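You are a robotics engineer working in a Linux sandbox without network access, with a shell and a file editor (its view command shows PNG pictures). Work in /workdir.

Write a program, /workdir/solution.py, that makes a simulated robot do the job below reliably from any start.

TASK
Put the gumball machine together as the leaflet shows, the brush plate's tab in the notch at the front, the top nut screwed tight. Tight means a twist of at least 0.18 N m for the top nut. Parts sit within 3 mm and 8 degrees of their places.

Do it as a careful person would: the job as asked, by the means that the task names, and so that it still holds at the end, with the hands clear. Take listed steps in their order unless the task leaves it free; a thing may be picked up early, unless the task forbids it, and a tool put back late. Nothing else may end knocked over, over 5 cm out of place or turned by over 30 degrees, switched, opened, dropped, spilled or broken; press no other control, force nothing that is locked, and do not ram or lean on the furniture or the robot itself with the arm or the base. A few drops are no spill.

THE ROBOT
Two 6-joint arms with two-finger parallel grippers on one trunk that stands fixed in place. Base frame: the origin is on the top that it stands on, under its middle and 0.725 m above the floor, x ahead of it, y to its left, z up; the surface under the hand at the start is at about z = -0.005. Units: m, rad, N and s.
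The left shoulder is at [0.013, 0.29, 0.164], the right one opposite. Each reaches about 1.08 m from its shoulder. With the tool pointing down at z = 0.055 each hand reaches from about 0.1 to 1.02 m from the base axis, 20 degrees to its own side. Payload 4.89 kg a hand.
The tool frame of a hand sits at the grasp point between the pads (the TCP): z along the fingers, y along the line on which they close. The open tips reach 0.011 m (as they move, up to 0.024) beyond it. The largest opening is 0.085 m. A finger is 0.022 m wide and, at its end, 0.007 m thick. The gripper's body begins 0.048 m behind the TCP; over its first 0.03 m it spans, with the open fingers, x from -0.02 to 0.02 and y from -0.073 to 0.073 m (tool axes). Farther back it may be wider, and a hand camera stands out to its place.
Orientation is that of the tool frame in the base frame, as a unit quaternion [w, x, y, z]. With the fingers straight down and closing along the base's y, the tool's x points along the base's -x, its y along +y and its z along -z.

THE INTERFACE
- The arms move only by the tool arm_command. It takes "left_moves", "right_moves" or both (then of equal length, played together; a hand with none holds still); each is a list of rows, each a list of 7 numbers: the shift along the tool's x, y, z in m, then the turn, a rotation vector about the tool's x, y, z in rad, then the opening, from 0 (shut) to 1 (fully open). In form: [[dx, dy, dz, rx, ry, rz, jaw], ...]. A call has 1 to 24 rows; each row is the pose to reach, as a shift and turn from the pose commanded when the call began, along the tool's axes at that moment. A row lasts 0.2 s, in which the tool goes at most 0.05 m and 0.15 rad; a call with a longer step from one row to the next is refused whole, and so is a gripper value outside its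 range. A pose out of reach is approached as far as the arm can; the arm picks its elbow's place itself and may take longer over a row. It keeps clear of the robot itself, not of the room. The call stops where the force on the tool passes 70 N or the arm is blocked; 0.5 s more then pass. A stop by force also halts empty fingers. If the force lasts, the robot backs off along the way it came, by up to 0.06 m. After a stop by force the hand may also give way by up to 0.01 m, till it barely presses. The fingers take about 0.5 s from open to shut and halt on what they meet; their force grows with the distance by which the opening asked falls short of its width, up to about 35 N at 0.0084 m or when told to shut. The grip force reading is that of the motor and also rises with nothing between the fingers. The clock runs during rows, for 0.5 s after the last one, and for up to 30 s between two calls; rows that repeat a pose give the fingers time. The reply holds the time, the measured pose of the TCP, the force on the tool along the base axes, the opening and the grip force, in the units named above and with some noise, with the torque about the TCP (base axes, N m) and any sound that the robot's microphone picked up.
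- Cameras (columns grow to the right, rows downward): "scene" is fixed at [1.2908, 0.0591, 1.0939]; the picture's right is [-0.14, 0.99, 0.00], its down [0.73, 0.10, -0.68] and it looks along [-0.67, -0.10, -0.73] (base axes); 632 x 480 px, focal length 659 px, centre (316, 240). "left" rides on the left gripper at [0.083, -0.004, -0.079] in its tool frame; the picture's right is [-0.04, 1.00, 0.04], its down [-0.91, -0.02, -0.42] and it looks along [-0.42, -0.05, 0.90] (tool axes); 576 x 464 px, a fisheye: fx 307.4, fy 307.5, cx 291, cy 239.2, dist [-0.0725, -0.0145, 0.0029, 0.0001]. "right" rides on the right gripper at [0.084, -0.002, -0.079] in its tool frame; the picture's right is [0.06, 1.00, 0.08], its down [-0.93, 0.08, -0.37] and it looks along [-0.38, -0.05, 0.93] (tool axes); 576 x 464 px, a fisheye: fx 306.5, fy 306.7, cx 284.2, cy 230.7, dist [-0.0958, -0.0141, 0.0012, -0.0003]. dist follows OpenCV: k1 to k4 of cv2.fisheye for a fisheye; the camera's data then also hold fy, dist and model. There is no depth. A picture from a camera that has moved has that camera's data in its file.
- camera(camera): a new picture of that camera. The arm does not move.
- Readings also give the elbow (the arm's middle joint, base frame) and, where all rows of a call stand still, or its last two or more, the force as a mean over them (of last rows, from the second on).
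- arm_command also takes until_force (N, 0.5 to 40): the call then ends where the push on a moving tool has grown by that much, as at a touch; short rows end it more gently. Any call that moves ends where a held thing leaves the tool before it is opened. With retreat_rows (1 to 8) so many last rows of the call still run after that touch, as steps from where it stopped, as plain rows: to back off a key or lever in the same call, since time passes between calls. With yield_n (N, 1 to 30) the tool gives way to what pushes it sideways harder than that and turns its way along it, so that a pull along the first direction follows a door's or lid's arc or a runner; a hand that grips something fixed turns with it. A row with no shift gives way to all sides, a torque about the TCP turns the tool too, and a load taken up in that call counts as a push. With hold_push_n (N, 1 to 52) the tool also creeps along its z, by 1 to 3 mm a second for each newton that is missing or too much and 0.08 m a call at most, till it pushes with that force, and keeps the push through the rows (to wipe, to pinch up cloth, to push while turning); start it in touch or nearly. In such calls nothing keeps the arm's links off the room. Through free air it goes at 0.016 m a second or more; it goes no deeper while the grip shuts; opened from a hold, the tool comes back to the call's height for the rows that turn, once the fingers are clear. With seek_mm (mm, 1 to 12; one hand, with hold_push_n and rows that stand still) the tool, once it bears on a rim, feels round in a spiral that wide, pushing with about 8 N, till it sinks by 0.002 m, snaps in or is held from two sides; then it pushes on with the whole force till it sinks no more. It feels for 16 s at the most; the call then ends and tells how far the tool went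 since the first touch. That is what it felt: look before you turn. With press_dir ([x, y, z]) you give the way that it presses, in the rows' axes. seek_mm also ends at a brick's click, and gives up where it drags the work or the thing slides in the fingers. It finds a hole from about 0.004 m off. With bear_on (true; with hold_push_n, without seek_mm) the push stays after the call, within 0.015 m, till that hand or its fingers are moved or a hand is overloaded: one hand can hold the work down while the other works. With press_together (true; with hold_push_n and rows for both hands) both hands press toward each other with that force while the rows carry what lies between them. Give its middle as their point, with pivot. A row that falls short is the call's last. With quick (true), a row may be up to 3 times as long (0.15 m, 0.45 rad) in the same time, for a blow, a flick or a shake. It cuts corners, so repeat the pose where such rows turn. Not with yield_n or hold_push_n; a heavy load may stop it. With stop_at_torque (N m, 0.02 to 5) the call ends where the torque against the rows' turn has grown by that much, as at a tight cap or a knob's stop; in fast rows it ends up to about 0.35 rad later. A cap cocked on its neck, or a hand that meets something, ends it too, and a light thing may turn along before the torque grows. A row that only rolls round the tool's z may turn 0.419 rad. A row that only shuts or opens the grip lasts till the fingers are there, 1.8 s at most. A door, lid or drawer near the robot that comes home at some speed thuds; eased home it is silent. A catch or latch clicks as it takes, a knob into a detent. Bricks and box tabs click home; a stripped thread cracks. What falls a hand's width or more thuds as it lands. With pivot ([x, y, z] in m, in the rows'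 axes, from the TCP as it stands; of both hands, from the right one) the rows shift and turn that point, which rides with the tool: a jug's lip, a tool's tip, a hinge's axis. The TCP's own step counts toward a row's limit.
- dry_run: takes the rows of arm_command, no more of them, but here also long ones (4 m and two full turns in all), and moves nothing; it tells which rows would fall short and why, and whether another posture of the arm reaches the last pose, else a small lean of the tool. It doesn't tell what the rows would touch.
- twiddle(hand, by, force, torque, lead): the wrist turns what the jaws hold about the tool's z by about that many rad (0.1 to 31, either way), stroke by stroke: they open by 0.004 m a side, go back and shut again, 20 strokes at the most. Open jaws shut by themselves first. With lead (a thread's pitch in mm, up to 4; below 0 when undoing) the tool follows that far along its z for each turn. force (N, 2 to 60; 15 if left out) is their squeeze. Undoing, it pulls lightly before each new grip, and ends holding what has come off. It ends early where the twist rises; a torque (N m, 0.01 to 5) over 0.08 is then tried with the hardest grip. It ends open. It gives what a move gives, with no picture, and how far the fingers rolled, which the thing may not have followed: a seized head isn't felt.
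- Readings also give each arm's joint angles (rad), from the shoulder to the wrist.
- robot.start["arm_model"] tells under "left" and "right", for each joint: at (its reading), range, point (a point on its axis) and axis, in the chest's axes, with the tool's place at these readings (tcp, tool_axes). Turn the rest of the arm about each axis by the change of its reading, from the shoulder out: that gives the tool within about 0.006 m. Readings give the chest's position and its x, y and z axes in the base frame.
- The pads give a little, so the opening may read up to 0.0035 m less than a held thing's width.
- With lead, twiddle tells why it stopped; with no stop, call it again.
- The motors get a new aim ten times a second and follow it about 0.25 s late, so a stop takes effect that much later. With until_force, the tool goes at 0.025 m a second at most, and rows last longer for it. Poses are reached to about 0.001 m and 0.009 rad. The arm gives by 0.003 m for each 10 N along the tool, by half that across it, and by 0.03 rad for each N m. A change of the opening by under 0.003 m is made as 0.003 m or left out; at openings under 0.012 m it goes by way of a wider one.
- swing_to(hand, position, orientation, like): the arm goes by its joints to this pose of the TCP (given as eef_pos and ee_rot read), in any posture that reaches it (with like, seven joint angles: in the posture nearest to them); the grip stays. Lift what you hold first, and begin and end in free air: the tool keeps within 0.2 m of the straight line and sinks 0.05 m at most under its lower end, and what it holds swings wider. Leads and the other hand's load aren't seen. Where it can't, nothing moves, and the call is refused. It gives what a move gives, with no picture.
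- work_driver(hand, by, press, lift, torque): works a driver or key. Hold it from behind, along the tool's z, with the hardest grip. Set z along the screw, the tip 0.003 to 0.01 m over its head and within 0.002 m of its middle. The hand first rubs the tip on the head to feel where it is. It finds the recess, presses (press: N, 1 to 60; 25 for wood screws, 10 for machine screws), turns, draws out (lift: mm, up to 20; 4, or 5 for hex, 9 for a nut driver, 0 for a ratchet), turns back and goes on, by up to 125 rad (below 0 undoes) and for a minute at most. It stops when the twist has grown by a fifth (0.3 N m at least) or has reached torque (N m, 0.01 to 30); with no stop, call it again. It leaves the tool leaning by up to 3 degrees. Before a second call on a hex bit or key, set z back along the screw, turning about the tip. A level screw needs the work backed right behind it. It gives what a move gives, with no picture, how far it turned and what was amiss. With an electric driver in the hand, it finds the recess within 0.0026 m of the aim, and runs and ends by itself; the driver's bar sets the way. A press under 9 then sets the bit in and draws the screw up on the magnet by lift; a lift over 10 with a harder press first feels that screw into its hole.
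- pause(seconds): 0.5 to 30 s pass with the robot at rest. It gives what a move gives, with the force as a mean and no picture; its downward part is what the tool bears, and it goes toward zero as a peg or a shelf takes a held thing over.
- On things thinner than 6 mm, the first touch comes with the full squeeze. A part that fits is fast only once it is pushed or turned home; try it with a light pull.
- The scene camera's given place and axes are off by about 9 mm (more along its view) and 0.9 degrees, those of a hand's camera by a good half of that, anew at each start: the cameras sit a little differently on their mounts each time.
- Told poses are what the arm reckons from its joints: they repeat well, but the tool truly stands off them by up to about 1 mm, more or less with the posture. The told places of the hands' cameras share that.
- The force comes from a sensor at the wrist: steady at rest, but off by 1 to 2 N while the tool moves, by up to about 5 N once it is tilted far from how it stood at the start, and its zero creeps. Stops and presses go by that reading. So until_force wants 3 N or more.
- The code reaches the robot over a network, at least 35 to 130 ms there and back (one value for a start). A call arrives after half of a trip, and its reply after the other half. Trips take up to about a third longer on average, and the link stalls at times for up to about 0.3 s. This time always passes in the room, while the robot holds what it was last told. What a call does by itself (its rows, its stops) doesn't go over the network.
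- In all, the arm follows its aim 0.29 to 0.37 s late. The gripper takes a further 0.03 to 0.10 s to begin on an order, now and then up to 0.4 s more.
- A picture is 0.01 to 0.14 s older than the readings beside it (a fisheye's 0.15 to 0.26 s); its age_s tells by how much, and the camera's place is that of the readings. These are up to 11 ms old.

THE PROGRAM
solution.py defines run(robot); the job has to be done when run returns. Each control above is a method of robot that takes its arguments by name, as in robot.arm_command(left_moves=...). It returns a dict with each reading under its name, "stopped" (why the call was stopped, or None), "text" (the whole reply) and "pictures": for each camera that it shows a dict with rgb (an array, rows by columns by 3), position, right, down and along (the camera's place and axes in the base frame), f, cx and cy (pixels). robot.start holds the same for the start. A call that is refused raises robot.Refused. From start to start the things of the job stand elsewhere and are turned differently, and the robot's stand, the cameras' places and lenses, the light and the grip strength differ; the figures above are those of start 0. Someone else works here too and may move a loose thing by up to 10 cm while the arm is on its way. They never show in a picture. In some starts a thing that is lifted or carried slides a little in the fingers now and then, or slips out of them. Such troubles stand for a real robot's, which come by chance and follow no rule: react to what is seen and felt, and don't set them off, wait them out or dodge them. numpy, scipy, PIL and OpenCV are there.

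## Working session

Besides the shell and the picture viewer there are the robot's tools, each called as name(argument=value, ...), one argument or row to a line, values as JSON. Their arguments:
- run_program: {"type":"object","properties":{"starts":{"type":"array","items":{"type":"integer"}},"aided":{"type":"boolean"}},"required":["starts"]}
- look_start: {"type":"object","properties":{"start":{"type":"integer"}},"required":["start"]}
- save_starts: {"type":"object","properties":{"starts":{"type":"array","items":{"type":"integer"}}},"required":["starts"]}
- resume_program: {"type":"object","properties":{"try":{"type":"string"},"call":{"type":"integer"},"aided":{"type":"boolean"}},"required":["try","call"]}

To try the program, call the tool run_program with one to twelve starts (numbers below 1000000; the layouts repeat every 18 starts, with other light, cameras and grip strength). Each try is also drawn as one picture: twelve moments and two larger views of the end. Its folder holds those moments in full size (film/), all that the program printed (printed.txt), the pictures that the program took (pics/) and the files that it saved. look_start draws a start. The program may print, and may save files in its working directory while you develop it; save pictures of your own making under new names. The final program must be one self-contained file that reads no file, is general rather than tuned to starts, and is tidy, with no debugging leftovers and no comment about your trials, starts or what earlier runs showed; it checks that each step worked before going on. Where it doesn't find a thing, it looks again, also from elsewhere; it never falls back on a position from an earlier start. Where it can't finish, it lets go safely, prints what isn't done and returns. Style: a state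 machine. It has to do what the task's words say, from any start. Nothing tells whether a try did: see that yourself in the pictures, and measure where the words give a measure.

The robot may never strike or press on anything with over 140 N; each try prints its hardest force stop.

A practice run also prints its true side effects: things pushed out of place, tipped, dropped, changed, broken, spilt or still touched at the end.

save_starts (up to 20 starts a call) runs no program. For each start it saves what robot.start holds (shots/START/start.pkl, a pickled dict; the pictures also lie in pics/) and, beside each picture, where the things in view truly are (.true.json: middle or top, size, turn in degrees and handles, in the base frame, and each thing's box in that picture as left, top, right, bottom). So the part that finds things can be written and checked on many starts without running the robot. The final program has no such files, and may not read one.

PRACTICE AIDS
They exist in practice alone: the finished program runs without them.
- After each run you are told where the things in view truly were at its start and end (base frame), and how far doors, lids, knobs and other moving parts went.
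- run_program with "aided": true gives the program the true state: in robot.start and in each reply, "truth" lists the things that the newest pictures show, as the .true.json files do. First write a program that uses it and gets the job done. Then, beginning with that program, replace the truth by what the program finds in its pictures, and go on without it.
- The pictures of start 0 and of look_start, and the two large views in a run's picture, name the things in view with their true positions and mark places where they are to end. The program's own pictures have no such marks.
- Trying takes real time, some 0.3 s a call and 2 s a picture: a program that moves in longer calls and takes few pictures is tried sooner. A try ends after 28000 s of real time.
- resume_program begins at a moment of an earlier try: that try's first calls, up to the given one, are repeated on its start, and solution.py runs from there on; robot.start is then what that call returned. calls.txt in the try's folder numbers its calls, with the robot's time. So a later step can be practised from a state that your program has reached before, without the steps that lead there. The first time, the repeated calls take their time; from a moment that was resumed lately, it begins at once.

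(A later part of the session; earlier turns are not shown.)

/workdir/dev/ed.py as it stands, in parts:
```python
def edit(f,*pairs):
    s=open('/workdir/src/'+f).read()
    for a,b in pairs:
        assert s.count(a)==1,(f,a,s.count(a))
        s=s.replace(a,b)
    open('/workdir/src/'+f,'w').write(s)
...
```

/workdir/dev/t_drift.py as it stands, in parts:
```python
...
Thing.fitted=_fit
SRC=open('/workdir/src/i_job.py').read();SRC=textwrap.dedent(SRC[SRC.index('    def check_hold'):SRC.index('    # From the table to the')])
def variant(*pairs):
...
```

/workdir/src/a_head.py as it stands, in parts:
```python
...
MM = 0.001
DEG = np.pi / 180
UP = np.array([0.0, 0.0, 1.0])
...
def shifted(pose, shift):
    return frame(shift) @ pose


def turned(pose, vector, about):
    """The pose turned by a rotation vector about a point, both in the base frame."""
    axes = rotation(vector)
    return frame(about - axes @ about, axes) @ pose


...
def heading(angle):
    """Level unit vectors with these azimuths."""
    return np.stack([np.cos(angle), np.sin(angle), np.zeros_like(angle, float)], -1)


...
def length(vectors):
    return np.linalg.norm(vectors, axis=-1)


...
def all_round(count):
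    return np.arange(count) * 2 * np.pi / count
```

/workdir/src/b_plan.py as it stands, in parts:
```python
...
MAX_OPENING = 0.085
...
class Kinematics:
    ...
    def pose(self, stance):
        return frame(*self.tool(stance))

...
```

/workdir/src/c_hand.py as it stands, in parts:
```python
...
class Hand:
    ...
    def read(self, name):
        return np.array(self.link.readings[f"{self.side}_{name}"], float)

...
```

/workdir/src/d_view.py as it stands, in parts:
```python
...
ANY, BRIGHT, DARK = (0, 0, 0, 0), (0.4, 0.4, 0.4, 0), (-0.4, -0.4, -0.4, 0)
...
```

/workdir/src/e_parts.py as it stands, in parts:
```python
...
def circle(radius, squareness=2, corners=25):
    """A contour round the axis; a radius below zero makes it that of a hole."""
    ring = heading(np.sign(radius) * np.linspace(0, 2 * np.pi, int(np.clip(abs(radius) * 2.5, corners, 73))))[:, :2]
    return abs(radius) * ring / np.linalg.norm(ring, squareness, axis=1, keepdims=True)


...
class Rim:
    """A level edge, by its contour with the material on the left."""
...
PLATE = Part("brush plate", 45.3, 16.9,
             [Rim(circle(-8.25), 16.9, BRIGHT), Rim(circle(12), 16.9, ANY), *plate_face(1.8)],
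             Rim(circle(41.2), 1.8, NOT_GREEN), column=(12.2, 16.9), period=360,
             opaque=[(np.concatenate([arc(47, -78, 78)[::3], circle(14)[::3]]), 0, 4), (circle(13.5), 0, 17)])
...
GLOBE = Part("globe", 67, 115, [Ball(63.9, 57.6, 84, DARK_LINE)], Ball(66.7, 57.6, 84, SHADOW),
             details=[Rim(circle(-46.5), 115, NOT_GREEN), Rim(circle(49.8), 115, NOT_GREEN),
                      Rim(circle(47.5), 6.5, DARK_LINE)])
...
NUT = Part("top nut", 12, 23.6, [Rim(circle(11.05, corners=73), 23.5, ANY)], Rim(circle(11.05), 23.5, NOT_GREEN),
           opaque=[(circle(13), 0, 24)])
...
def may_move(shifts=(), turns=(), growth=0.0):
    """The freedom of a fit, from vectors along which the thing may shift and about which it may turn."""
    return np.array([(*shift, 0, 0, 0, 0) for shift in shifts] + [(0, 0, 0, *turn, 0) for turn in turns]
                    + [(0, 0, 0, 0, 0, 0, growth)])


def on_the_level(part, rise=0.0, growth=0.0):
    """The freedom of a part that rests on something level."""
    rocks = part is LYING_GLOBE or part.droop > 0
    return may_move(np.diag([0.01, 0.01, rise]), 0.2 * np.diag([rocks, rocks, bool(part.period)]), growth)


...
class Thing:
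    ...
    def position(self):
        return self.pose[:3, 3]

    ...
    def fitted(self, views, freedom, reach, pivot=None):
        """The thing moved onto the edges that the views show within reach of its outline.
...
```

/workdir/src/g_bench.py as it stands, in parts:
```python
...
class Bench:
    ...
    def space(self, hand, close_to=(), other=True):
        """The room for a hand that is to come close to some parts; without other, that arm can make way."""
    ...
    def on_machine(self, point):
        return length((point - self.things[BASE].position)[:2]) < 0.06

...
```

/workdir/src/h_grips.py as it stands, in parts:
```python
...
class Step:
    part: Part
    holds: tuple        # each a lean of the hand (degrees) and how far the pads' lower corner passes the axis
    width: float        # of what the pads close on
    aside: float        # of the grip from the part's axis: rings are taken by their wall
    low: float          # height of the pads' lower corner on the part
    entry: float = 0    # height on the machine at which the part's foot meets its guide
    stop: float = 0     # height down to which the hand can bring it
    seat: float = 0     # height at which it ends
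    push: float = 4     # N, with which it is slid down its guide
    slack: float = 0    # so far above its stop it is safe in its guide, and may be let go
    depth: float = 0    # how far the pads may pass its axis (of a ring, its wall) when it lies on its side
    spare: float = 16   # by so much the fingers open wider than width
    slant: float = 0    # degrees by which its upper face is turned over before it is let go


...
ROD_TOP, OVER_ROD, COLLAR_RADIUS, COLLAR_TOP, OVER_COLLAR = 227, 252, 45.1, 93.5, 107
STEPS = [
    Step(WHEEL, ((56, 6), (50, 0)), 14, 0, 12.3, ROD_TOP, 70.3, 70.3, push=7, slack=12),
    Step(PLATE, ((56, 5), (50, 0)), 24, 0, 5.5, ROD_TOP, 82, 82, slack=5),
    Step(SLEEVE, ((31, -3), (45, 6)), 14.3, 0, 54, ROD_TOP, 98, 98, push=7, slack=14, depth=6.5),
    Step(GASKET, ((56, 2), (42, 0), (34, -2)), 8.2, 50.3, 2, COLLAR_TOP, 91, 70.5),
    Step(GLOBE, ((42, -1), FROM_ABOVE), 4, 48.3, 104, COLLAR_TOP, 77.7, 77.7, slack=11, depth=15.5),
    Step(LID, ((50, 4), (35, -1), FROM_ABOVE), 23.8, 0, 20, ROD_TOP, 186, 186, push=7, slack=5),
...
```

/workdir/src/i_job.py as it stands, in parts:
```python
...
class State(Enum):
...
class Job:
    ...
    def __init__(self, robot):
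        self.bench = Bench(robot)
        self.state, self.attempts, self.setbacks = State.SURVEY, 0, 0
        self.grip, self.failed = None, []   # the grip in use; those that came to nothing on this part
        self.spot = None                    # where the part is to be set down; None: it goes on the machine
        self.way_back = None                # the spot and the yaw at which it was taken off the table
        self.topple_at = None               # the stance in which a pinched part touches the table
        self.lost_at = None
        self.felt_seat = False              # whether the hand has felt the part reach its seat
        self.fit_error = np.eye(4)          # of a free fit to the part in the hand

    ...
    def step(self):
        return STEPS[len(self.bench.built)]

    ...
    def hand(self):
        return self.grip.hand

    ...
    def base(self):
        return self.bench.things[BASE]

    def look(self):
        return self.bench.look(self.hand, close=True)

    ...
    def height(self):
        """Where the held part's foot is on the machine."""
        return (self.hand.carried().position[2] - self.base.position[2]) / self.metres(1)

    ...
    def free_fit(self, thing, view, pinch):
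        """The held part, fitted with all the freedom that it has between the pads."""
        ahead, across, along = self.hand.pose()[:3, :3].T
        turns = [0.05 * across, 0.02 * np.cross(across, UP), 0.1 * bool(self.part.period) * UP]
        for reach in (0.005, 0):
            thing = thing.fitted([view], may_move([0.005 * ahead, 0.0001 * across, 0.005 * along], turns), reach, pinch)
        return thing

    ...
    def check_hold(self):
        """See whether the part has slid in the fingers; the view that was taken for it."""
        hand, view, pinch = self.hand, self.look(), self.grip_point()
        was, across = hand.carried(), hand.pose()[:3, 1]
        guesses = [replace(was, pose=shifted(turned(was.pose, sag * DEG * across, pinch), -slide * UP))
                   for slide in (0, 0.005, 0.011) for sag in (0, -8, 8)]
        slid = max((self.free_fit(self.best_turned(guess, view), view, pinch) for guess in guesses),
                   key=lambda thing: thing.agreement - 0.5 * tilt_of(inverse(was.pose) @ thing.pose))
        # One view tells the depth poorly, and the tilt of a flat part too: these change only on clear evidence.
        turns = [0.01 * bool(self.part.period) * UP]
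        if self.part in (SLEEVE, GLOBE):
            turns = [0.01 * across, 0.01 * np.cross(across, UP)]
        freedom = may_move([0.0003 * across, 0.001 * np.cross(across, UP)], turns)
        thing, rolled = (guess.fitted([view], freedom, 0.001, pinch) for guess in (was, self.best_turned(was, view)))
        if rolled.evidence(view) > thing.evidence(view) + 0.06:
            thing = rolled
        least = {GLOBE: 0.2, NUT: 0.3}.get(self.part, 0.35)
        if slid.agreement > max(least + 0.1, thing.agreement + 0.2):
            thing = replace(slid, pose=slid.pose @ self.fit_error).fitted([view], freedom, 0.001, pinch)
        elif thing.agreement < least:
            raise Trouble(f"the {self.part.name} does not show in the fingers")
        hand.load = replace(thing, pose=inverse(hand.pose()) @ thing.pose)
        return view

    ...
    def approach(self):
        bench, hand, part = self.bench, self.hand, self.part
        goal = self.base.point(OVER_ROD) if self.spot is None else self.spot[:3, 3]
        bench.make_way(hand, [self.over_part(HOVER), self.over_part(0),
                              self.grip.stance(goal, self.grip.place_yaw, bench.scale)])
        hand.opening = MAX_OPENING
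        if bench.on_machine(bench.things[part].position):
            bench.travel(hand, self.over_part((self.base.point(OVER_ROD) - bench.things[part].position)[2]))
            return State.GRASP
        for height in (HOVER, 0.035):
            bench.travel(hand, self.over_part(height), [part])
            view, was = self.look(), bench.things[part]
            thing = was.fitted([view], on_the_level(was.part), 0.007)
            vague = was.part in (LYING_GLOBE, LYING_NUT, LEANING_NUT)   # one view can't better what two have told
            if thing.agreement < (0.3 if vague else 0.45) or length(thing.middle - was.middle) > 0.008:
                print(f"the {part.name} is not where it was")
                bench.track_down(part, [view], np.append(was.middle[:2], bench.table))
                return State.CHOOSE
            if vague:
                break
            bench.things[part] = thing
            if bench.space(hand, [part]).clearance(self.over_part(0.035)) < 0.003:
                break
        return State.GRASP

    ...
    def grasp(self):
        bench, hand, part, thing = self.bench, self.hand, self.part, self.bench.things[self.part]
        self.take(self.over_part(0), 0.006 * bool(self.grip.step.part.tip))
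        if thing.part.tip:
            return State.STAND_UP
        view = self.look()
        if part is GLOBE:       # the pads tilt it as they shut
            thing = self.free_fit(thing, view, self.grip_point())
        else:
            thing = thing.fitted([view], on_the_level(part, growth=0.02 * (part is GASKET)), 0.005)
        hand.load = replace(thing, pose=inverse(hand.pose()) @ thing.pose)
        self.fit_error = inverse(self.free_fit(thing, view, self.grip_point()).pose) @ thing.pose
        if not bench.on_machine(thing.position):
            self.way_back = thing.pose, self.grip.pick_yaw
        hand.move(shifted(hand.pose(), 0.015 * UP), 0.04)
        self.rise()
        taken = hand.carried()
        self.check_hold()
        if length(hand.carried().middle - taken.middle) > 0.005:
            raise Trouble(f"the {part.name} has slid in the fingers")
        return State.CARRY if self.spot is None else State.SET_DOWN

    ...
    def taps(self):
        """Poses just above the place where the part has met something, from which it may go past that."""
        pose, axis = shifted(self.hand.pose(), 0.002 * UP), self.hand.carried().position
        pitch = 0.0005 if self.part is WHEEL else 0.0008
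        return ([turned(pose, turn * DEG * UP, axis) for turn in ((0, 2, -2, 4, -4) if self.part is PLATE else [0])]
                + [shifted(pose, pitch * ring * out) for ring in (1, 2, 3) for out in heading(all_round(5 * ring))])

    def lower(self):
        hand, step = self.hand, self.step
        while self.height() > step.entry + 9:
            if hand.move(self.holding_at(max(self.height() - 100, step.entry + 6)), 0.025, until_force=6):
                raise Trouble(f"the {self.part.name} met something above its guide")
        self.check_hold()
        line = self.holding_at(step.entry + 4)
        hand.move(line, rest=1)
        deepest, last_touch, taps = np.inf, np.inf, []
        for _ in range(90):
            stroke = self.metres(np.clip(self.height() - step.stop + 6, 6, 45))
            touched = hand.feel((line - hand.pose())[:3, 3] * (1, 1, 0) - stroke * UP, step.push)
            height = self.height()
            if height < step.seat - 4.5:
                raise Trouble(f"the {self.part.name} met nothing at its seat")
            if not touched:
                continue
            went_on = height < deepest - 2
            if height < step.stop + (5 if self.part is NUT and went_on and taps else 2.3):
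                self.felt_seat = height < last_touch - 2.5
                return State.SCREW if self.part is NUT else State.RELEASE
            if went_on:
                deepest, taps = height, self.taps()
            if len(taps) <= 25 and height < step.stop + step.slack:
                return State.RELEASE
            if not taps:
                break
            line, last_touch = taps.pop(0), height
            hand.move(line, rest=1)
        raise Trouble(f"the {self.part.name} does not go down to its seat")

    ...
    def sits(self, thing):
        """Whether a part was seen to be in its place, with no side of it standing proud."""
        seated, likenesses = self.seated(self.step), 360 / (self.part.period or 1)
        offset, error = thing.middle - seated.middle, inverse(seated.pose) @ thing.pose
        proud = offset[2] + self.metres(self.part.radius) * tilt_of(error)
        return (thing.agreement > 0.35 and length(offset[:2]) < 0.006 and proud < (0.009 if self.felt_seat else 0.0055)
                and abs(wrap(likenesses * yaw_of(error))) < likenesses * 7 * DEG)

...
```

```bash
cd /workdir && cat src/d_view.py && grep -n "NUT" src/e_parts.py
```

```text
# ---------------------------------------------------------------------------------------------
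# Pictures
# ---------------------------------------------------------------------------------------------

def told_pose(picture):
    axes = np.column_stack([picture["right"], picture["down"], picture["along"]])
    return frame(picture["position"], Rotation.from_matrix(axes).as_matrix())


def sample(image, pixels, method=cv2.INTER_LINEAR):
    """The image's values at pixels (any shape x 2); zero outside of it."""
    flat = np.reshape(pixels, (-1, 2)).astype(np.float32)
    padded = np.pad(flat, ((0, -len(flat) % 512 or 512), (0, 0))).reshape(-1, 512, 2)
    values = cv2.remap(image, padded, None, method).reshape(-1, *image.shape[2:])
    return values[:len(flat)].reshape(*np.shape(pixels)[:-1], *image.shape[2:])


class Lens:
    """A hand camera's fisheye optics, the correction to the pose that is told for it, and its colours."""

    def __init__(self, picture):
        self.focal = np.array([picture["f"], picture["fy"]])
        self.centre = np.array([picture["cx"], picture["cy"]])
        self.terms = np.append(picture["dist"][::-1], 1)
        self.correction = np.eye(4)
        self.table_tone = self.table_green = None
        height, width = picture["rgb"].shape[:2]
        self.all_rays = self.rays(np.stack(np.meshgrid(np.arange(width), np.arange(height)), -1))

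    def bent(self, angle):
        angle = np.minimum(angle, 1.4)
        return angle * np.polyval(self.terms, angle ** 2)

    def pixels(self, points):
        aside = length(points[..., :2]) + 1e-12
        scale = self.bent(np.arctan2(aside, points[..., 2])) / aside
        return self.centre + self.focal * points[..., :2] * scale[..., None]

    def rays(self, pixels):
        flat = (pixels - self.centre) / self.focal
        angles = np.linspace(0, 1.4, 1000)
        angle = np.interp(length(flat), np.maximum.accumulate(self.bent(angles)), angles)[..., None]
        return np.concatenate([unit(flat) * np.sin(angle), np.cos(angle)], -1)


class View:
    """One picture, with the place that it was taken from; balls and solids cover what blocks the sight."""

    def __init__(self, picture, lens, balls=np.zeros((0, 4)), solids=()):
        self.rgb, self.lens, self.told = np.ascontiguousarray(picture["rgb"], np.uint8), lens, told_pose(picture)
        self.smooth = cv2.GaussianBlur(self.rgb.astype(np.float32), (0, 0), 0.8)
        self.balls, self.solids = balls, list(solids)
        self.clear = self.unblocked()

    @property
    def pose(self):
        return self.told @ self.lens.correction

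    @property
    def eye(self):
        return self.pose[:3, 3]

    def pixels(self, points):
        return self.lens.pixels(apply(inverse(self.pose), points))

    def rays(self, pixels):
        return self.lens.rays(np.asarray(pixels, float)) @ self.pose[:3, :3].T

    @cached_property
    def tones(self):
        """For each pixel, on a log scale: how green, how warm and how bright it is."""
        logs = np.log(cv2.GaussianBlur(self.smooth, (0, 0), 1) + 8)
        return logs @ np.float32([[-0.5, 0.5, 0.33], [1, 0, 0.34], [-0.5, -0.5, 0.33]])

    @cached_property
    def table(self):
        """Which pixels have the colour of the table."""
        green, warm, _ = np.moveaxis(self.tones - self.lens.table_tone, -1, 0)
        return np.uint8((green > -0.5 * self.lens.table_green)
                        & (np.abs(warm) < 0.04 + 0.35 * (green + self.lens.table_green)))

    @cached_property
    def paper(self):
        """How much each pixel looks like a part of a white sheet, from 0 to 1."""
        green, warm, bright = np.moveaxis(self.tones - self.lens.table_tone, -1, 0)
        white = np.clip(1 + 2 * bright, 0, 1) * np.clip(-4 * green / self.lens.table_green - 1.7, 0, 1)
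        white = cv2.morphologyEx(np.float32(white * (np.abs(warm - 0.05) < 0.11)), cv2.MORPH_OPEN, np.ones((3, 3)))
        return cv2.morphologyEx(white, cv2.MORPH_CLOSE, cv2.getStructuringElement(cv2.MORPH_ELLIPSE, (21, 21)))

    @cached_property
    def ink(self):
        return np.uint8(cv2.morphologyEx(self.tones[..., 2], cv2.MORPH_BLACKHAT, np.ones((11, 11))) * self.paper > 0.2)

    @cached_property
    def red(self):
        return np.uint8(self.smooth[..., 0] > 1.5 * self.smooth[..., 1] + 5)

    def unblocked(self):
        """Which pixels have a free sight."""
        centres = apply(inverse(self.pose), self.balls[:, :3])
        limits = np.sqrt(np.maximum(1 - (self.balls[:, 3] / length(centres)) ** 2, 0))
        clear = np.all(self.lens.all_rays[2::4, 2::4] @ unit(centres).T < limits, -1)
        clear = cv2.resize(np.uint8(clear), self.rgb.shape[1::-1]) * (self.lens.all_rays[..., 2] > np.cos(1.07))
        for corners in self.solids:
            between = np.linspace(corners[:, None], corners[None], 4).reshape(-1, 3)
            cv2.fillConvexPoly(clear, cv2.convexHull(np.int32(np.rint(self.pixels(between)))), 0)
        return clear

    def without(self, solids):
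        """The same view, but blind for what these solids cover."""
        view = copy.copy(self)
        view.solids = self.solids + list(solids)
        view.clear = view.unblocked()
        return view


def least_squares(residuals, guess, spread, tolerance, rounds=4):
    """Gauss-Newton with Cauchy weights; spread tells how far from zero each unknown may lie."""
    values = np.array(guess, float)
    for _ in range(rounds):
        errors = residuals(values)
        slopes = np.column_stack([(residuals(values + step) - errors) / 1e-6
                                  for step in 1e-6 * np.eye(len(values))])
        weighted = slopes.T / (tolerance ** 2 + errors ** 2)
        values -= np.linalg.solve(weighted @ slopes + np.diag(spread ** -2.0),
                                  weighted @ errors + values / spread ** 2)
    return values


def small_pose(values):
    return frame(values[:3], rotation(values[3:6]))


# A shade weighs red, green and blue. At an edge it falls outward; with ANY, each change counts.
# With a fourth number of 1, a thin line of that shade is meant instead of an edge.
ANY, BRIGHT, DARK = (0, 0, 0, 0), (0.4, 0.4, 0.4, 0), (-0.4, -0.4, -0.4, 0)
RED, BLUE, YELLOW, WHITE = (0.3, -0.45, 0.15, 0), (-0.3, -0.15, 0.45, 0), (0.5, 0, -0.5, 0), (0.4, 0, 0.4, 0)
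SHADOW, NOT_GREEN, GLASS = (0, -1.5, 0, 0), (1, -1.8, 1, 0), (1.6, -2.4, 1.8, 0)
DARK_LINE, PALE_LINE = (0, -1.5, 0, 1), (0, 0.5, 0.5, 1)


@dataclass
class Edges:
    """Samples of an outline: points, directions along it and out of the thing, and shades."""
    points: np.ndarray
    along: np.ndarray
    outward: np.ndarray
    shades: np.ndarray

    def __post_init__(self):
        for name, values in vars(self).items():
            setattr(self, name, np.broadcast_to(values, (len(self.points), np.shape(values)[-1])))

    def __add__(self, other):
        return Edges(*map(np.concatenate, zip(vars(self).values(), vars(other).values())))

    def __getitem__(self, chosen):
        return Edges(*(values[chosen] for values in vars(self).values()))

    def seen(self, view, pose):
        """Their pixels, and their outward normals in the picture, with the thing at that pose."""
        pixels, ahead, outside = view.pixels(apply(pose, [
            self.points, self.points + 0.1 * MM * self.along, self.points + 0.1 * MM * self.outward]))
        normals = unit(ahead - pixels) @ QUARTER_TURN
        return pixels, normals * np.sign(np.sum(normals * (outside - pixels), -1, keepdims=True))


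def joined(edges):
    return sum(edges[1:], edges[0])


def straight_edge(first, last, outward, shade, count):
    return Edges(np.linspace(first, last, count + 2)[1:-1], unit(np.subtract(last, first)), outward, shade)


def edge_strength(view, pixels, normals, shades):
    """How much the picture looks like these edges or lines at these pixels."""
    def colours(offset):
        return sample(view.smooth, pixels + offset * normals)

    change = colours(-0.75) - colours(0.75)
    if shades[..., 3].any():
        change = np.where(shades[..., 3:], colours(0) - (colours(-2) + colours(2)) / 2, change)
    weights = shades[..., :3]
    strength = np.where(weights.any(-1), np.sum(change * weights, -1), 0.7 * length(change))
    return strength * sample(view.clear, pixels, cv2.INTER_NEAREST)


def nearest_edges(view, pixels, normals, shades, reach):
    """The places of the edges within reach along the normals, and their strengths (0: none)."""
    steps = np.arange(-reach, reach + 0.1, 0.5)
    spots = pixels[:, None] + steps[:, None] * normals[:, None]
    strength = edge_strength(view, spots, normals[:, None], shades[:, None])
    before, middle, after = strength[:, :-2], strength[:, 1:-1], strength[:, 2:]
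    peaks = np.where((middle >= before) & (middle > after) & (before > 0) & (after > 0), middle, 0)
    best = np.arange(len(pixels)), np.argmax(peaks / (1 + (steps[1:-1] / reach) ** 2), 1)
    fine = 0.25 * (before - after)[best] / np.minimum((before - 2 * middle + after)[best], -1e-6)
    return spots[:, 1:-1][best] + np.clip(fine, -0.5, 0.5)[:, None] * normals, peaks[best]


def best_shift(view, pixels, normals, shades, reach):
    """The shift of a whole outline, within reach, that lays it on the most edges."""
    best, step = np.zeros(2), 1.5 if reach > 8 else 1.0
    for span in (np.arange(-reach, reach + 0.1, step), np.arange(-1, 1.1, 0.5)):
        shifts = best + np.stack(np.meshgrid(span, span), -1).reshape(-1, 2)
        strength = edge_strength(view, pixels + shifts[:, None], normals, shades)
        best = shifts[np.argmax(np.sqrt(np.clip(strength, 0, 40)).sum(1))]
    return best


def calibrate_colour(views):
    """Learn the tone in which a camera shows the table, and how much greener that is than plain things."""
    lens = views[0].lens
    tones = np.concatenate([view.tones[(lens.all_rays @ view.pose[2, :3] < -0.5) & (view.clear > 0)]
                            for view in views])
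    purity = tones[:, 0] - np.abs(tones[:, 1])
    table = purity > np.percentile(purity, 85)
    for _ in range(5):
        lens.table_tone = np.median(tones[table], 0)
        green, warm, bright = (tones - lens.table_tone).T
        plain = (green < -0.05) & ~table & (np.abs(warm) < 0.15) & (np.abs(bright) < 0.7)
        lens.table_green = max(-np.median(np.append(green[plain], 0)), 0.06)
        table = (green > -lens.table_green / 2) & (np.abs(warm) < 0.12)


def keypoints(view):
    """Rays (camera frame) and descriptors of the marks that a view shows when laid flat."""
    span = np.linspace(-1.5, 1.5, 840)
    ground = np.stack([*np.meshgrid(span, -span), np.full((len(span),) * 2, -1.0)], -1)
    ground = (ground @ view.told[:3, :3]).astype(np.float32)
    pixels = view.lens.pixels(ground)
    grey = sample(cv2.cvtColor(view.rgb, cv2.COLOR_RGB2GRAY), pixels, cv2.INTER_CUBIC)
    clear = cv2.erode(sample(view.clear, pixels, cv2.INTER_NEAREST), np.ones((15, 15)))
    marks, descriptors = cv2.SIFT_create(2500, contrastThreshold=0.03,
                                         enable_precise_upscale=True).detectAndCompute(grey, clear)
    return unit(sample(ground, np.reshape([mark.pt for mark in marks], (-1, 2)))), descriptors


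def calibrate_aim(views):
    """Correct a hand camera's axes so that the rays to the same marks meet in all its views."""
    marks = [keypoints(view) for view in views]
    matches = []
    for first, second in itertools.combinations(range(len(views)), 2):
        (rays, descriptors), (other_rays, other_descriptors) = marks[first], marks[second]
        if min(len(rays), len(other_rays)) > 1:
            matches += [(first, second, *rays[best.queryIdx], *other_rays[best.trainIdx])
                        for best, rival in cv2.BFMatcher().knnMatch(descriptors, other_descriptors, k=2)
                        if best.distance < 0.75 * rival.distance]
    matches = np.reshape(matches, (-1, 8))
    told = np.array([view.told for view in views])

    def misses(values):
        poses = (told @ small_pose(values))[matches[:, :2].astype(int)]
        rays = np.einsum("npij,npj->npi", poses[..., :3, :3], matches[:, 2:].reshape(-1, 2, 3))
        normals = np.cross((poses[:, 1, :3, 3] - poses[:, 0, :3, 3])[:, None], rays)
        return np.sum(normals[:, 0] * rays[:, 1], -1) / length(length(normals))

    values, spread = np.zeros(6), np.repeat([4 * MM, 0.5 * DEG], 3)
    matches = matches[np.abs(misses(values)) < 0.06]
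    for tolerance in (0.02, 0.006, 0.002, 0.001):
        values = least_squares(misses, values, spread, tolerance)
    views[0].lens.correction = frame(axes=rotation(values[3:]))
    return np.sum(np.abs(misses(values)) < 0.002)


def calibrate_place(views, mount, opening):
    """Correct a hand camera's place so that it shows the open fingers where they are."""
    lens, tip, side = views[0].lens, pad_tip(opening), PAD_HALF_WIDTH
    blend = View(dict(rgb=np.mean([view.rgb for view in views], 0), position=mount[:3, 3],
                      right=mount[:3, 0], down=mount[:3, 1], along=mount[:3, 2]), lens)
    edges = joined([edge for y in (opening / 2, -opening / 2) for edge in (
        straight_edge((-side, y, tip - 0.034), (-side, y, tip - 0.002), (0, -y, 0), DARK, 20),
        straight_edge((0.002 - side, y, tip), (side - 0.002, y, tip), (0, -y, 0), DARK, 12),
        straight_edge((side - 0.0006, y, tip - 0.0006), (side - 0.0006, 1.165 * y, tip - 0.0006),
                      (1, 0, 1), DARK, 8))])
    offset = np.zeros(3)
    for reach, tolerance in ((30, 3.0), (8, 1.5), (2, 0.7), (0, 0.4)):
        pixels, normals = edges.seen(blend, frame(offset))
        for finger in (edges.points[:, 1] > 0, edges.points[:, 1] < 0):
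            pixels[finger] += best_shift(blend, pixels[finger], normals[finger], edges.shades[finger], reach)
        found, strength = nearest_edges(blend, pixels, normals, edges.shades, 2.5)

        def misses(values):
            return np.sum((blend.pixels(edges.points + values) - found) * normals, -1)[strength > 0]

        offset = least_squares(misses, offset, np.full(3, 5 * MM), tolerance)
    lens.correction[:3, 3] = -offset @ mount[:3, :3]
    return np.sum(np.abs(misses(offset)) < 0.7) / len(edges.points)
205:NUT = Part("top nut", 12, 23.6, [Rim(circle(11.05, corners=73), 23.5, ANY)], Rim(circle(11.05), 23.5, NOT_GREEN),
217:LYING_NUT = Part("top nut", 17, 23.6, [Gleam(11.5, 11, 23.6, NOT_GREEN, 1.2), Gleam(7.4, 11, 0, NOT_GREEN, 0.75)],
219:LEANING_NUT = replace(LYING_NUT, tip=70, lying=11.2)
220:UPTURNED_NUT = Part("top nut", 12, 23.6, [Rim(circle(7.4), 0, ANY), Rim(circle(-3), 0, BRIGHT)],
230:          GLOBE: [LYING_GLOBE], LID: [UPTURNED_LID], NUT: [LYING_NUT, LEANING_NUT, UPTURNED_NUT]}
```

```bash
cd /workdir && sed -n 120,360p src/e_parts.py
```

```text
        toward, share = unit(eye - centre), min(radius / length(eye - centre), 1)
        ring = heading(all_round(120))[:, :2] @ np.linalg.svd(toward[None])[2][1:]
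        outward = share * toward + np.sqrt(1 - share ** 2) * ring
        edges = Edges(centre + radius * outward, np.cross(toward, ring), outward, self.shade)
        return edges[np.abs(outward[:, 2]) * self.radius < self.belt / 2]

    def support(self, normals):
        return MM * (self.middle * UP + self.radius * normals)


@dataclass(eq=False)
class Part:
    """A part's looks.

    mark is the round feature by which it is found; column (radius, top) hides the features behind it;
    it looks the same every period degrees (0: it is round); opaque lists prisms that can't be seen
    through; details are features that show only from close by. A part that has fallen over has looks
    of its own: its axis then leans by tip degrees, its middle is at the height lying, and its mark
    tells its place only within play. One that stands on its hub, or hangs on something, may droop to
    any side by so many degrees.
    """
    name: str
    radius: float
    height: float
    features: list
    mark: object
    column: tuple = (0, 0)
    period: int = 0
    opaque: list = ()
    details: list = ()
    tip: float = 0.0
    lying: float = 0.0
    play: float = 0.0
    droop: float = 0.0

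    @property
    def middle_height(self):
        return self.lying or self.height / 2

    def edges(self, eye):
        close = length(eye - self.height * MM * UP) < 0.21
        edges = joined([feature.edges(eye) for feature in [*self.features, *self.details * int(close)]])
        (radius, top), sight = np.array(self.column) * MM, eye - edges.points
        nearest = -np.sum(edges.points[:, :2] * sight[:, :2], -1) / (length(sight[:, :2]) ** 2 + 1e-12)
        share = np.minimum(nearest, (top - edges.points[:, 2]) / np.maximum(sight[:, 2], 1e-6))
        behind = (share > 0) & (length((edges.points + share[:, None] * sight)[:, :2]) < radius)
        return edges[~behind | (length(edges.points[:, :2]) < radius + 0.5 * MM)]


def drum(radius, bottom, top, shade, step):
    return Hull(np.concatenate([at_height(circle(radius), height) for height in (bottom, top)]), shade, step)


def marked(name, radius, height, features, **more):
    return Part(name, radius, height, features, features[0], **more)


def wheel_face(height):
    holes = [circle(-10.6) + 26.3 * out[:2] for out in heading(all_round(3))]
    return [Rim(contour, height, WHITE) for contour in [circle(41.3), *holes]]


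def plate_face(height):
    tab = polyline((41.5, -4.5), (45.2, -4.5), (45.2, 4.5), (41.5, 4.5), step=1.5)
    sides = polyline((10.6, 39.8), (-2.5, 13.5), step=2), polyline((-2.5, -13.5), (10.6, -39.8), step=2)
    return [Rim(contour, height, ANY) for contour in [arc(41.2, -73, -8), arc(41.2, 8, 73), tab, *sides]]


WHEEL = marked("candy wheel", 41.3, 27.2, [*wheel_face(11.3), Rim(circle(-3.3), 27.2, BRIGHT)], period=120,
               opaque=[(circle(43)[::3], 0, 12)])
PLATE = Part("brush plate", 45.3, 16.9,
             [Rim(circle(-8.25), 16.9, BRIGHT), Rim(circle(12), 16.9, ANY), *plate_face(1.8)],
             Rim(circle(41.2), 1.8, NOT_GREEN), column=(12.2, 16.9), period=360,
             opaque=[(np.concatenate([arc(47, -78, 78)[::3], circle(14)[::3]]), 0, 4), (circle(13.5), 0, 17)])
SLEEVE = marked("rod sleeve", 14.3, 80, [
    Rim(circle(14.3), 3.4, YELLOW), Shaft(7.15, 15, 80, YELLOW), Rim(circle(7.15), 80, YELLOW),
    Rim(circle(-3.15), 80, BRIGHT)], column=(7.5, 80), opaque=[(circle(16), 0, 4), (circle(8.5), 0, 80)])
GASKET = marked("gasket", 54.4, 7.4, [Rim(circle(54.4), 6.6, BLUE), Rim(circle(-46.2), 6.6, BLUE)],
                opaque=[(np.concatenate([circle(56)[at:at + 7:3], circle(45)[at:at + 7:3]]), 0, 7.4)
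                        for at in range(0, 72, 6)])
GLOBE = Part("globe", 67, 115, [Ball(63.9, 57.6, 84, DARK_LINE)], Ball(66.7, 57.6, 84, SHADOW),
             details=[Rim(circle(-46.5), 115, NOT_GREEN), Rim(circle(49.8), 115, NOT_GREEN),
                      Rim(circle(47.5), 6.5, DARK_LINE)])
LID = marked("lid", 52.7, 31, [Rim(circle(52.7), 9, RED), Rim(circle(-3.2), 31, BRIGHT)],
             opaque=[(circle(54.5)[::3], 4, 10)])
NUT = Part("top nut", 12, 23.6, [Rim(circle(11.05, corners=73), 23.5, ANY)], Rim(circle(11.05), 23.5, NOT_GREEN),
           opaque=[(circle(13), 0, 24)])
BODY = np.concatenate([at_height(circle(65.6, 3.8), 1), at_height(circle(65.6, 3.8), 8),
                       at_height(circle(58.3, 4.1), 68.3)])
BASE = Part("base", 82, 227, [Rim(circle(43.95), 93.3, PALE_LINE), Shaft(2.8, 150, 227, ANY),
                              Rim(circle(2.45), 226.5, ANY), Hull(BODY, RED)], Rim(circle(42.3), 93.3, RED), period=90)

LYING_GLOBE = Part("globe", 76, 115,
                   GLOBE.features + [Lip(circle(49.5), 57.6 + 57.1 * end, GLASS, end) for end in (1, -1)],
                   Ball(66.7, 66.7, 84, SHADOW), period=180, tip=90, lying=66.7)
LYING_SLEEVE = Part("rod sleeve", 43, 80, [drum(7.15, 3.4, 80, YELLOW, 4), drum(14.3, 0, 3.4, YELLOW, 2)],
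                    Ball(7.15, 10.8, 14, YELLOW), period=360, tip=95.3, lying=10.8, play=33)
LYING_NUT = Part("top nut", 17, 23.6, [Gleam(11.5, 11, 23.6, NOT_GREEN, 1.2), Gleam(7.4, 11, 0, NOT_GREEN, 0.75)],
                 Ball(10, 12, 20, NOT_GREEN), period=360, tip=90, lying=12)
LEANING_NUT = replace(LYING_NUT, tip=70, lying=11.2)
UPTURNED_NUT = Part("top nut", 12, 23.6, [Rim(circle(7.4), 0, ANY), Rim(circle(-3), 0, BRIGHT)],
                    Rim(circle(11.3), 12.6, NOT_GREEN), tip=180, lying=11.8)
UPTURNED_WHEEL = Part("candy wheel", 41.3, 27.2, [*wheel_face(0), Rim(circle(-3.3), 0, BRIGHT)],
                      Rim(circle(40.5), 25, WHITE), period=120, tip=180, lying=14.5, droop=24)
UPTURNED_PLATE = Part("brush plate", 45.3, 16.9,
                      [Rim(circle(-8.25), 0, BRIGHT), Rim(arc(12, 115, 245), 0, ANY), *plate_face(0.5)],
                      Rim(circle(40), 7, NOT_GREEN), period=360, tip=158, lying=12.7, play=6)
UPTURNED_LID = Part("lid", 52.7, 31, [Rim(circle(52.7), 6, RED)], Rim(circle(52.7), 25, RED), tip=180)
HANGING_GASKET = replace(GASKET, droop=90)
FALLEN = {WHEEL: [UPTURNED_WHEEL], PLATE: [UPTURNED_PLATE], SLEEVE: [LYING_SLEEVE], GASKET: [HANGING_GASKET],
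          GLOBE: [LYING_GLOBE], LID: [UPTURNED_LID], NUT: [LYING_NUT, LEANING_NUT, UPTURNED_NUT]}


def may_move(shifts=(), turns=(), growth=0.0):
    """The freedom of a fit, from vectors along which the thing may shift and about which it may turn."""
    return np.array([(*shift, 0, 0, 0, 0) for shift in shifts] + [(0, 0, 0, *turn, 0) for turn in turns]
                    + [(0, 0, 0, 0, 0, 0, growth)])


def on_the_level(part, rise=0.0, growth=0.0):
    """The freedom of a part that rests on something level."""
    rocks = part is LYING_GLOBE or part.droop > 0
    return may_move(np.diag([0.01, 0.01, rise]), 0.2 * np.diag([rocks, rocks, bool(part.period)]), growth)


@dataclass
class Thing:
    """A part somewhere. seen tells how many of its outlines were in sight, agreement their share on edges."""
    part: Part
    pose: np.ndarray
    scale: float
    seen: float = 0.0
    agreement: float = 0.0

    @property
    def position(self):
        return self.pose[:3, 3]

    @property
    def sized(self):
        return self.pose @ np.diag([self.scale] * 3 + [1])

    @property
    def middle(self):
        return self.point(self.part.height / 2)

    def point(self, height):
        return apply(self.sized, height * MM * UP)

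    def balls(self):
        """Balls (x, y, z, radius) that cover it."""
        radius, half = self.part.radius, self.part.height / 2
        size = max(min(radius, half), 15)
        centres = (max(half, size) * UP + max(radius - size, 0) * heading(all_round(8))
                   + max(half - size, 0) * np.outer(np.linspace(-1, 1, 8), UP))
        return at_height(apply(self.sized, MM * centres), 1.2 * size * self.scale * MM)

    def post(self):
        """An upright cylinder (x, y, radius, top) that covers it."""
        x, y, z = self.middle
        return x, y, self.part.radius * self.scale * MM, z + self.part.middle_height * self.scale * MM

    def solids(self):
        """Corners of convex bodies that cover what can't be seen through."""
        return [apply(self.sized, MM * np.concatenate([at_height(contour, height) for height in heights]))
                for contour, *heights in self.part.opaque]

    def outline(self, view):
        """The edges that a view can show of it, with their pixels and normals, and their share of all."""
        edges = self.part.edges(apply(inverse(self.pose), view.eye) / self.scale)
        pixels, normals = edges.seen(view, self.sized)
        clear = sample(view.clear, pixels, cv2.INTER_NEAREST) > 0
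        return edges[clear], pixels[clear], normals[clear], clear.mean()

    def promise(self, views, reach):
        """How much of an edge its outline finds when it is shifted within reach."""
        total = 0.0
        for view in views:
            edges, pixels, normals, share = self.outline(view)
            if share > 0.3:
                pixels += best_shift(view, pixels, normals, edges.shades, self.in_pixels(view, reach))
                total += np.sqrt(np.clip(edge_strength(view, pixels, normals, edges.shades), 0, 40)).mean()
        return total

    def evidence(self, view):
        """Its promise beyond chance, weighed by how much of it is in sight: hidden edges prove nothing."""
        return (self.promise([view], 0.001) - 2) * self.outline(view)[3]

    def in_pixels(self, view, size):
        return np.ceil(size * view.lens.focal[0] / length(view.eye - self.middle))

    def judged(self, views):
        """The thing with its agreement: edges count where they lie on the outline and run along it."""
        seen = agreed = 0.0
        for view in views:
            edges, pixels, normals, share = self.outline(view)
            if share > 0.3:
                found, strength = nearest_edges(view, pixels, normals, edges.shades, 1.5)
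                across = np.abs(edge_strength(view, found, normals @ QUARTER_TURN, edges.shades))
                seen += share
                agreed += share * np.mean(np.clip((strength - 1.5 * across - 1) / 3, 0, 1))
        return replace(self, seen=seen, agreement=agreed / (seen + 1e-9))

    def fitted(self, views, freedom, reach, pivot=None):
        """The thing moved onto the edges that the views show within reach of its outline.

        Each row of freedom is a way in which it may move, and about how far: a shift (3 numbers),
        a turn about the pivot (3) and a growth (1).
        """
        pivot = frame(self.middle if pivot is None else pivot)
        freedom = freedom[length(freedom) > 0]
        free = unit(freedom)

        def moved(values):
            change = values @ free
            return replace(self, pose=pivot @ small_pose(change) @ inverse(pivot) @ self.pose,
                           scale=self.scale + change[6])

        def misses(values):
            sized = moved(values).sized
            return np.concatenate([np.sum((view.pixels(apply(sized, points)) - found) * normals, -1)
                                   for view, points, found, normals in matches] + [[]])

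        values = np.zeros(len(free))
        for leap, step, tolerance in ((reach, 3, 2.0), (0, 3, 1.0), (0, 2, 0.6), (0, 2, 0.4)):
            thing, matches = moved(values), []
            for view in views:
                edges, pixels, normals, share = thing.outline(view)
                if share > 0.3:
                    if leap:
                        pixels += best_shift(view, pixels, normals, edges.shades, thing.in_pixels(view, leap))
                    found, strength = nearest_edges(view, pixels, normals, edges.shades, step)
                    matches.append((view, *(array[strength > 2] for array in (edges.points, found, normals))))
            values = least_squares(misses, values, length(freedom), tolerance, 2)
        return moved(values).judged(views)


def likeliest(guesses, views, reach):
    return max(guesses, key=lambda guess: guess.promise(views, reach))
```

```bash
cd /workdir && cat dev/t_nut7.py; cat dev/t_force2.py; cat dev/ed.py; cat dev/build.sh; cat dev/short.sh
```

```text
__name__='x'
import sys;sys.modules['x']=sys.modules['__main__']
exec(open('/workdir/dev/t_nut6.py').read())
for rad in (11.05,11.25,11.4):
    E=[];S=[]
    for r,P,tn,le,H in cases:
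        V=[p['view'] for p in P];A=P[-1]['tool'][:3,:3];t0=replace(P[0]['things'][NUT],part=nut(rad));lv=on_the_level(NUT)
        a=t0.fitted(V[:1],lv,0.007).fitted(V[-2:-1],lv,0.007)
        c=a.fitted(V,on_the_level(NUT,0.002),0.004);d=c.fitted(V[-1:],lv,0.005)
        E.append([((tn-x.position)@A)[0]*1e3-le[0] for x in(c,d)]+[((tn-x.position)@A)[1]*1e3-le[1] for x in(c,d)]+[(tn-x.position)[2]*1e3 for x in(a,c)]+[d.agreement])
        for q in H:
            B=q['tool'][:3,:3];w=replace(d,pose=q['tool']@inverse(P[-1]['tool'])@d.pose);f=w.fitted([q['view']],may_move([0.0003*B[:,1],0.001*UP]),0.001);S.append([*((f.position-w.position)@B)[1:]*1e3,f.agreement])
    E=np.array(E);S=np.array(S)
    print(rad,'mean',E.mean(0).round(2),'sd',E.std(0).round(2),'max',np.abs(E).max(0).round(1),'| drift',np.percentile(np.abs(S[:,:2]),[50,90],axis=0).ravel().round(2),'agree 2/5/50',np.percentile(S[:,2],[2,5,50]).round(2))
import re,glob,sys,numpy as np
from scipy.spatial.transform import Rotation
np.set_printoptions(suppress=True,linewidth=170,precision=1,floatmode='fixed')
for f in sorted(glob.glob('/workdir/runs/%s*/log.txt'%(sys.argv[1] if sys.argv[1:] else '0[6-9]'))):
    t=open(f).read();R=None
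    for m in re.finditer(r'\[call (\d+)[^\n]*\] 6 LOWER\n(.*?)\n\[call (\d+)',t,re.S):
        F=re.findall(r'feel (\w+) h (\S+)',m[2]);T=[i for i,x in enumerate(F) if x[0]=='True']
        side=re.findall(r'grip (left|right)',t[:m.start()]);lid=re.findall(r'feel True h (\S+)[^\n]*\n[^\n]*5 RELEASE',t)
        te=re.search(r'true-est \[(.*?)\]',m[2]);tl=re.findall(r'fit lid[^\n]*seen (?:1.[1-9]|2)[^\n]*true-est \[(.*?)\]',t[:m.start()])
        if not(side and T and lid and te and tl): continue
        side=side[-1]
        if R is None: R={int(b.split()[0]):b for b in open(f.replace('log.txt','replies.txt')).read().split('--- ')[1:]}
        g=lambda c,k:np.array(eval(re.search(side+'_'+k+r'[^:\n]*: (\[.*?\])',R[c])[1]))
        C=[c for c in range(int(m[1])+1,int(m[3])+1) if 'until_force' in R[c].split('\n')[0]][-len(F):]
        A=Rotation.from_quat(np.roll(g(C[0],'ee_rot'),-1)).as_matrix()
        te=np.array(te[1].split(),float);tl=np.array(tl[-1].split(),float)
        print(f[14:17],f[23:26],'n%2d'%len(T),'first',F[T[0]][1],'last',F[T[-1]][1],'lid',lid[-1],'fix',((g(C[-1]-1,'eef_pos')-g(C[0]-1,'eef_pos'))@A)[:2]*1e3,'nut',(te@A)[:2],te[2],'lid',(tl@A)[:2],tl[2])
def edit(f,*pairs):
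    s=open('/workdir/src/'+f).read()
    for a,b in pairs:
        assert s.count(a)==1,(f,a,s.count(a))
        s=s.replace(a,b)
    open('/workdir/src/'+f,'w').write(s)
def between(f,a,b,new):
    s=open('/workdir/src/'+f).read();i=s.index(a);j=s.index(b,i) if b else len(s)
    open('/workdir/src/'+f,'w').write(s[:i]+new+s[j:])
#!/bin/bash
# usage: build.sh "python statements" [extra file]
cd /workdir; cat src/*.py dev/wrap.py $2 > solution.py; echo "$1" >> solution.py; python -c "import ast;ast.parse(open('solution.py').read())"
#!/bin/bash
for d in /workdir/runs/$1*; do echo "== ${d##*/} $(grep -c SLID $d/log.txt) slid, $(grep -c 'feel True' $d/log.txt) touches"; grep -n -E '^[A-Z_]+:|^the [^g]|^the g[al]|^not |heard|Traceback|Error' $d/log.txt | cut -c1-110 | head -${2:-25}; done
```

```bash
cd /workdir && cp -r src bak/src_085 && cat > /tmp/e.py <<'EOF'
exec(open('/workdir/dev/ed.py').read())
edit('h_grips.py',
("""    depth: float = 0    # how far""","""    proud: float = 5    # so far over its seat a side of it may seem to stand, by the errors of sight alone
    depth: float = 0    # how far"""),
("ROD_TOP, 70.3, 70.3, push=7, slack=12),","ROD_TOP, 70.3, 70.3, push=7, slack=12, proud=4.5),"),
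("ROD_TOP, 82, 82, slack=5),","ROD_TOP, 82, 82, slack=3.5, proud=5.5),"),
("push=7, slack=14, depth=6.5),","push=7, slack=14, proud=4, depth=6.5),"),
("COLLAR_TOP, 91, 70.5),","COLLAR_TOP, 91, 70.5, proud=9),"),
("slack=11, depth=15.5),","slack=11, proud=9, depth=15.5),"),
)
edit('e_parts.py',
("[Rim(circle(11.05, corners=73), 23.5, ANY)]","[Rim(circle(11.3, corners=73), 23.5, ANY)]"),
)
edit('i_job.py',
("""        self.lost_at = None
""","""        self.sightings = []                 # views of the part from the hand's way down to it
        self.lost_at = None
"""),
("""        for reach in (0.005, 0):
            thing = thing.fitted([view], may_move([0.005 * ahead, 0.0001 * across, 0.005 * along], turns), reach, pinch)
""","""        freedom = may_move([0.005 * (self.part is not NUT) * ahead, 0.0001 * across, 0.005 * along], turns)
        for reach in (0.005, 0):
            thing = thing.fitted([view], freedom, reach, pinch)
"""),
("""        freedom = may_move([0.0003 * across, 0.001 * np.cross(across, UP)], turns)
""","""        freedom = may_move([0.0003 * across, 0.001 * (UP if self.part is NUT else np.cross(across, UP))], turns)
"""),
("""        hand.opening = MAX_OPENING
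        if bench.on_machine(bench.things[part].position):""","""        hand.opening, self.sightings = MAX_OPENING, []
        if bench.on_machine(bench.things[part].position):"""),
("""            bench.things[part] = thing
            if bench.space(hand, [part])""","""            bench.things[part] = thing
            self.sightings.append(view)
            if bench.space(hand, [part])"""),
("""        view = self.look()
        if part is GLOBE:       # the pads tilt it as they shut
""","""        view = self.look()
        if part is NUT and self.sightings:      # too small for one view to tell its depth; heights count from its foot
            thing = thing.fitted([*self.sightings, view], on_the_level(part, 0.002), 0.004)
            bench.table = self.base.pose[2, 3] = thing.position[2]
        if part is GLOBE:                       # the pads tilt it as they shut
"""),
("""        return ([turned(pose, turn * DEG * UP, axis) for turn in ((0, 2, -2, 4, -4) if self.part is PLATE else [0])]
                + [shifted(pose, pitch * ring * out) for ring in (1, 2, 3) for out in heading(all_round(5 * ring))])
""","""        around = [shifted(pose, pitch * ring * out) for ring in (1, 2, 3) for out in heading(all_round(5 * ring))]
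        if self.part is PLATE and self.height() < COLLAR_TOP + 1:       # its tab has missed the notch
            return [turned(pose, turn * DEG * UP, axis) for turn in (0, 2, -2, 4, -4)] + around * (self.setbacks > 2)
        return [pose] + around
"""),
("        deepest, last_touch, taps = np.inf, np.inf, []\n","        deepest, last_touch, taps, tried = np.inf, np.inf, [], 0\n"),
("""                deepest, taps = height, self.taps()
            if len(taps) <= 25 and height < step.stop + step.slack:
                return State.RELEASE
            if not taps:
                break
            line, last_touch = taps.pop(0), height
""","""                deepest, taps, tried = height, self.taps(), 0
            if tried >= 5 and height < step.stop + step.slack:
                return State.RELEASE
            if tried == len(taps):
                break
            line, last_touch, tried = taps[tried], height, tried + 1
"""),
("""        return (thing.agreement > 0.35 and length(offset[:2]) < 0.006 and proud < (0.009 if self.felt_seat else 0.0055)
""","""        limit = (min(self.step.proud, np.inf if self.felt_seat else 5.5) + 0.3 * self.setbacks) * MM
        return (thing.agreement > 0.35 and length(offset[:2]) < 0.006 and proud < limit
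"""),
)
EOF
python /tmp/e.py && cat src/*.py | awk 'length>120' ; grep -n "table" src/g_bench.py | head -40; timeout 500 python dev/t_nut7.py | tail -4
```

```text
14:    """things holds the base and the parts on the table; built lists those on the machine.
22:        self.scale, self.table = 1.06, -0.005
49:        return Space(hand.arm, hand.stance()[SWING], hand.shape(), hand.load_shape(), self.table, posts,
59:        """Take the load to a tool pose: low over the table where there is room, and up only that far from it."""
68:            level, yaw, lean = self.table + height, first[3] + share * (last - first)[3], min(lean, last[4])
103:        room = centres[..., 2] - self.table - TALLEST
129:        """Raise both hands over all that may stand on the table, look about, and calibrate the cameras."""
175:        """Search the views for a part on the table; whether it was found."""
179:        found = [search(views, looks, self.scale, self.table, allowed, loose)
227:            self.scale, self.table = np.median([(thing.scale, thing.position[2]) for thing in plain], 0)
229:        self.hunt([BASE], views, np.array([0.45, 0, self.table]))
231:        self.leaflets = [replace(leaflet, table=self.table) for leaflet in self.leaflets]
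235:        """Places where the table is bare, those with much room and near the part first."""
236:        base, here = self.things[BASE].position, np.append((held or self.things[part]).middle[:2], self.table)
245:            share_of(self.overview, point[None], lambda view: view.table) > 0.6 for point in spots[at] + patch))
263:                self.scale, self.table = base.scale, base.position[2]
51
11.05 mean [-0.67 -0.62  0.04  0.08  0.02 -0.8   0.7 ] sd [0.89 0.91 0.6  0.72 1.24 1.17 0.14] max [2.9 2.8 1.6 1.5 3.  3.2 1. ] | drift [0.18 0.25 0.46 0.72] agree 2/5/50 [0.16 0.45 0.68]
11.25 mean [-0.38 -0.27  0.02  0.14  0.02 -0.29  0.68] sd [0.95 1.01 0.62 0.73 1.24 1.22 0.14] max [2.7 2.7 1.7 1.7 3.  3.1 0.9] | drift [0.2  0.25 0.42 0.72] agree 2/5/50 [0.15 0.38 0.65]
11.4 mean [-0.2  -0.02  0.03  0.2   0.02  0.08  0.65] sd [0.91 1.04 0.65 0.76 1.24 1.21 0.14] max [2.6 2.7 1.8 1.8 3.  2.8 0.9] | drift [0.19 0.24 0.41 0.69] agree 2/5/50 [0.15 0.39 0.6 ]
```

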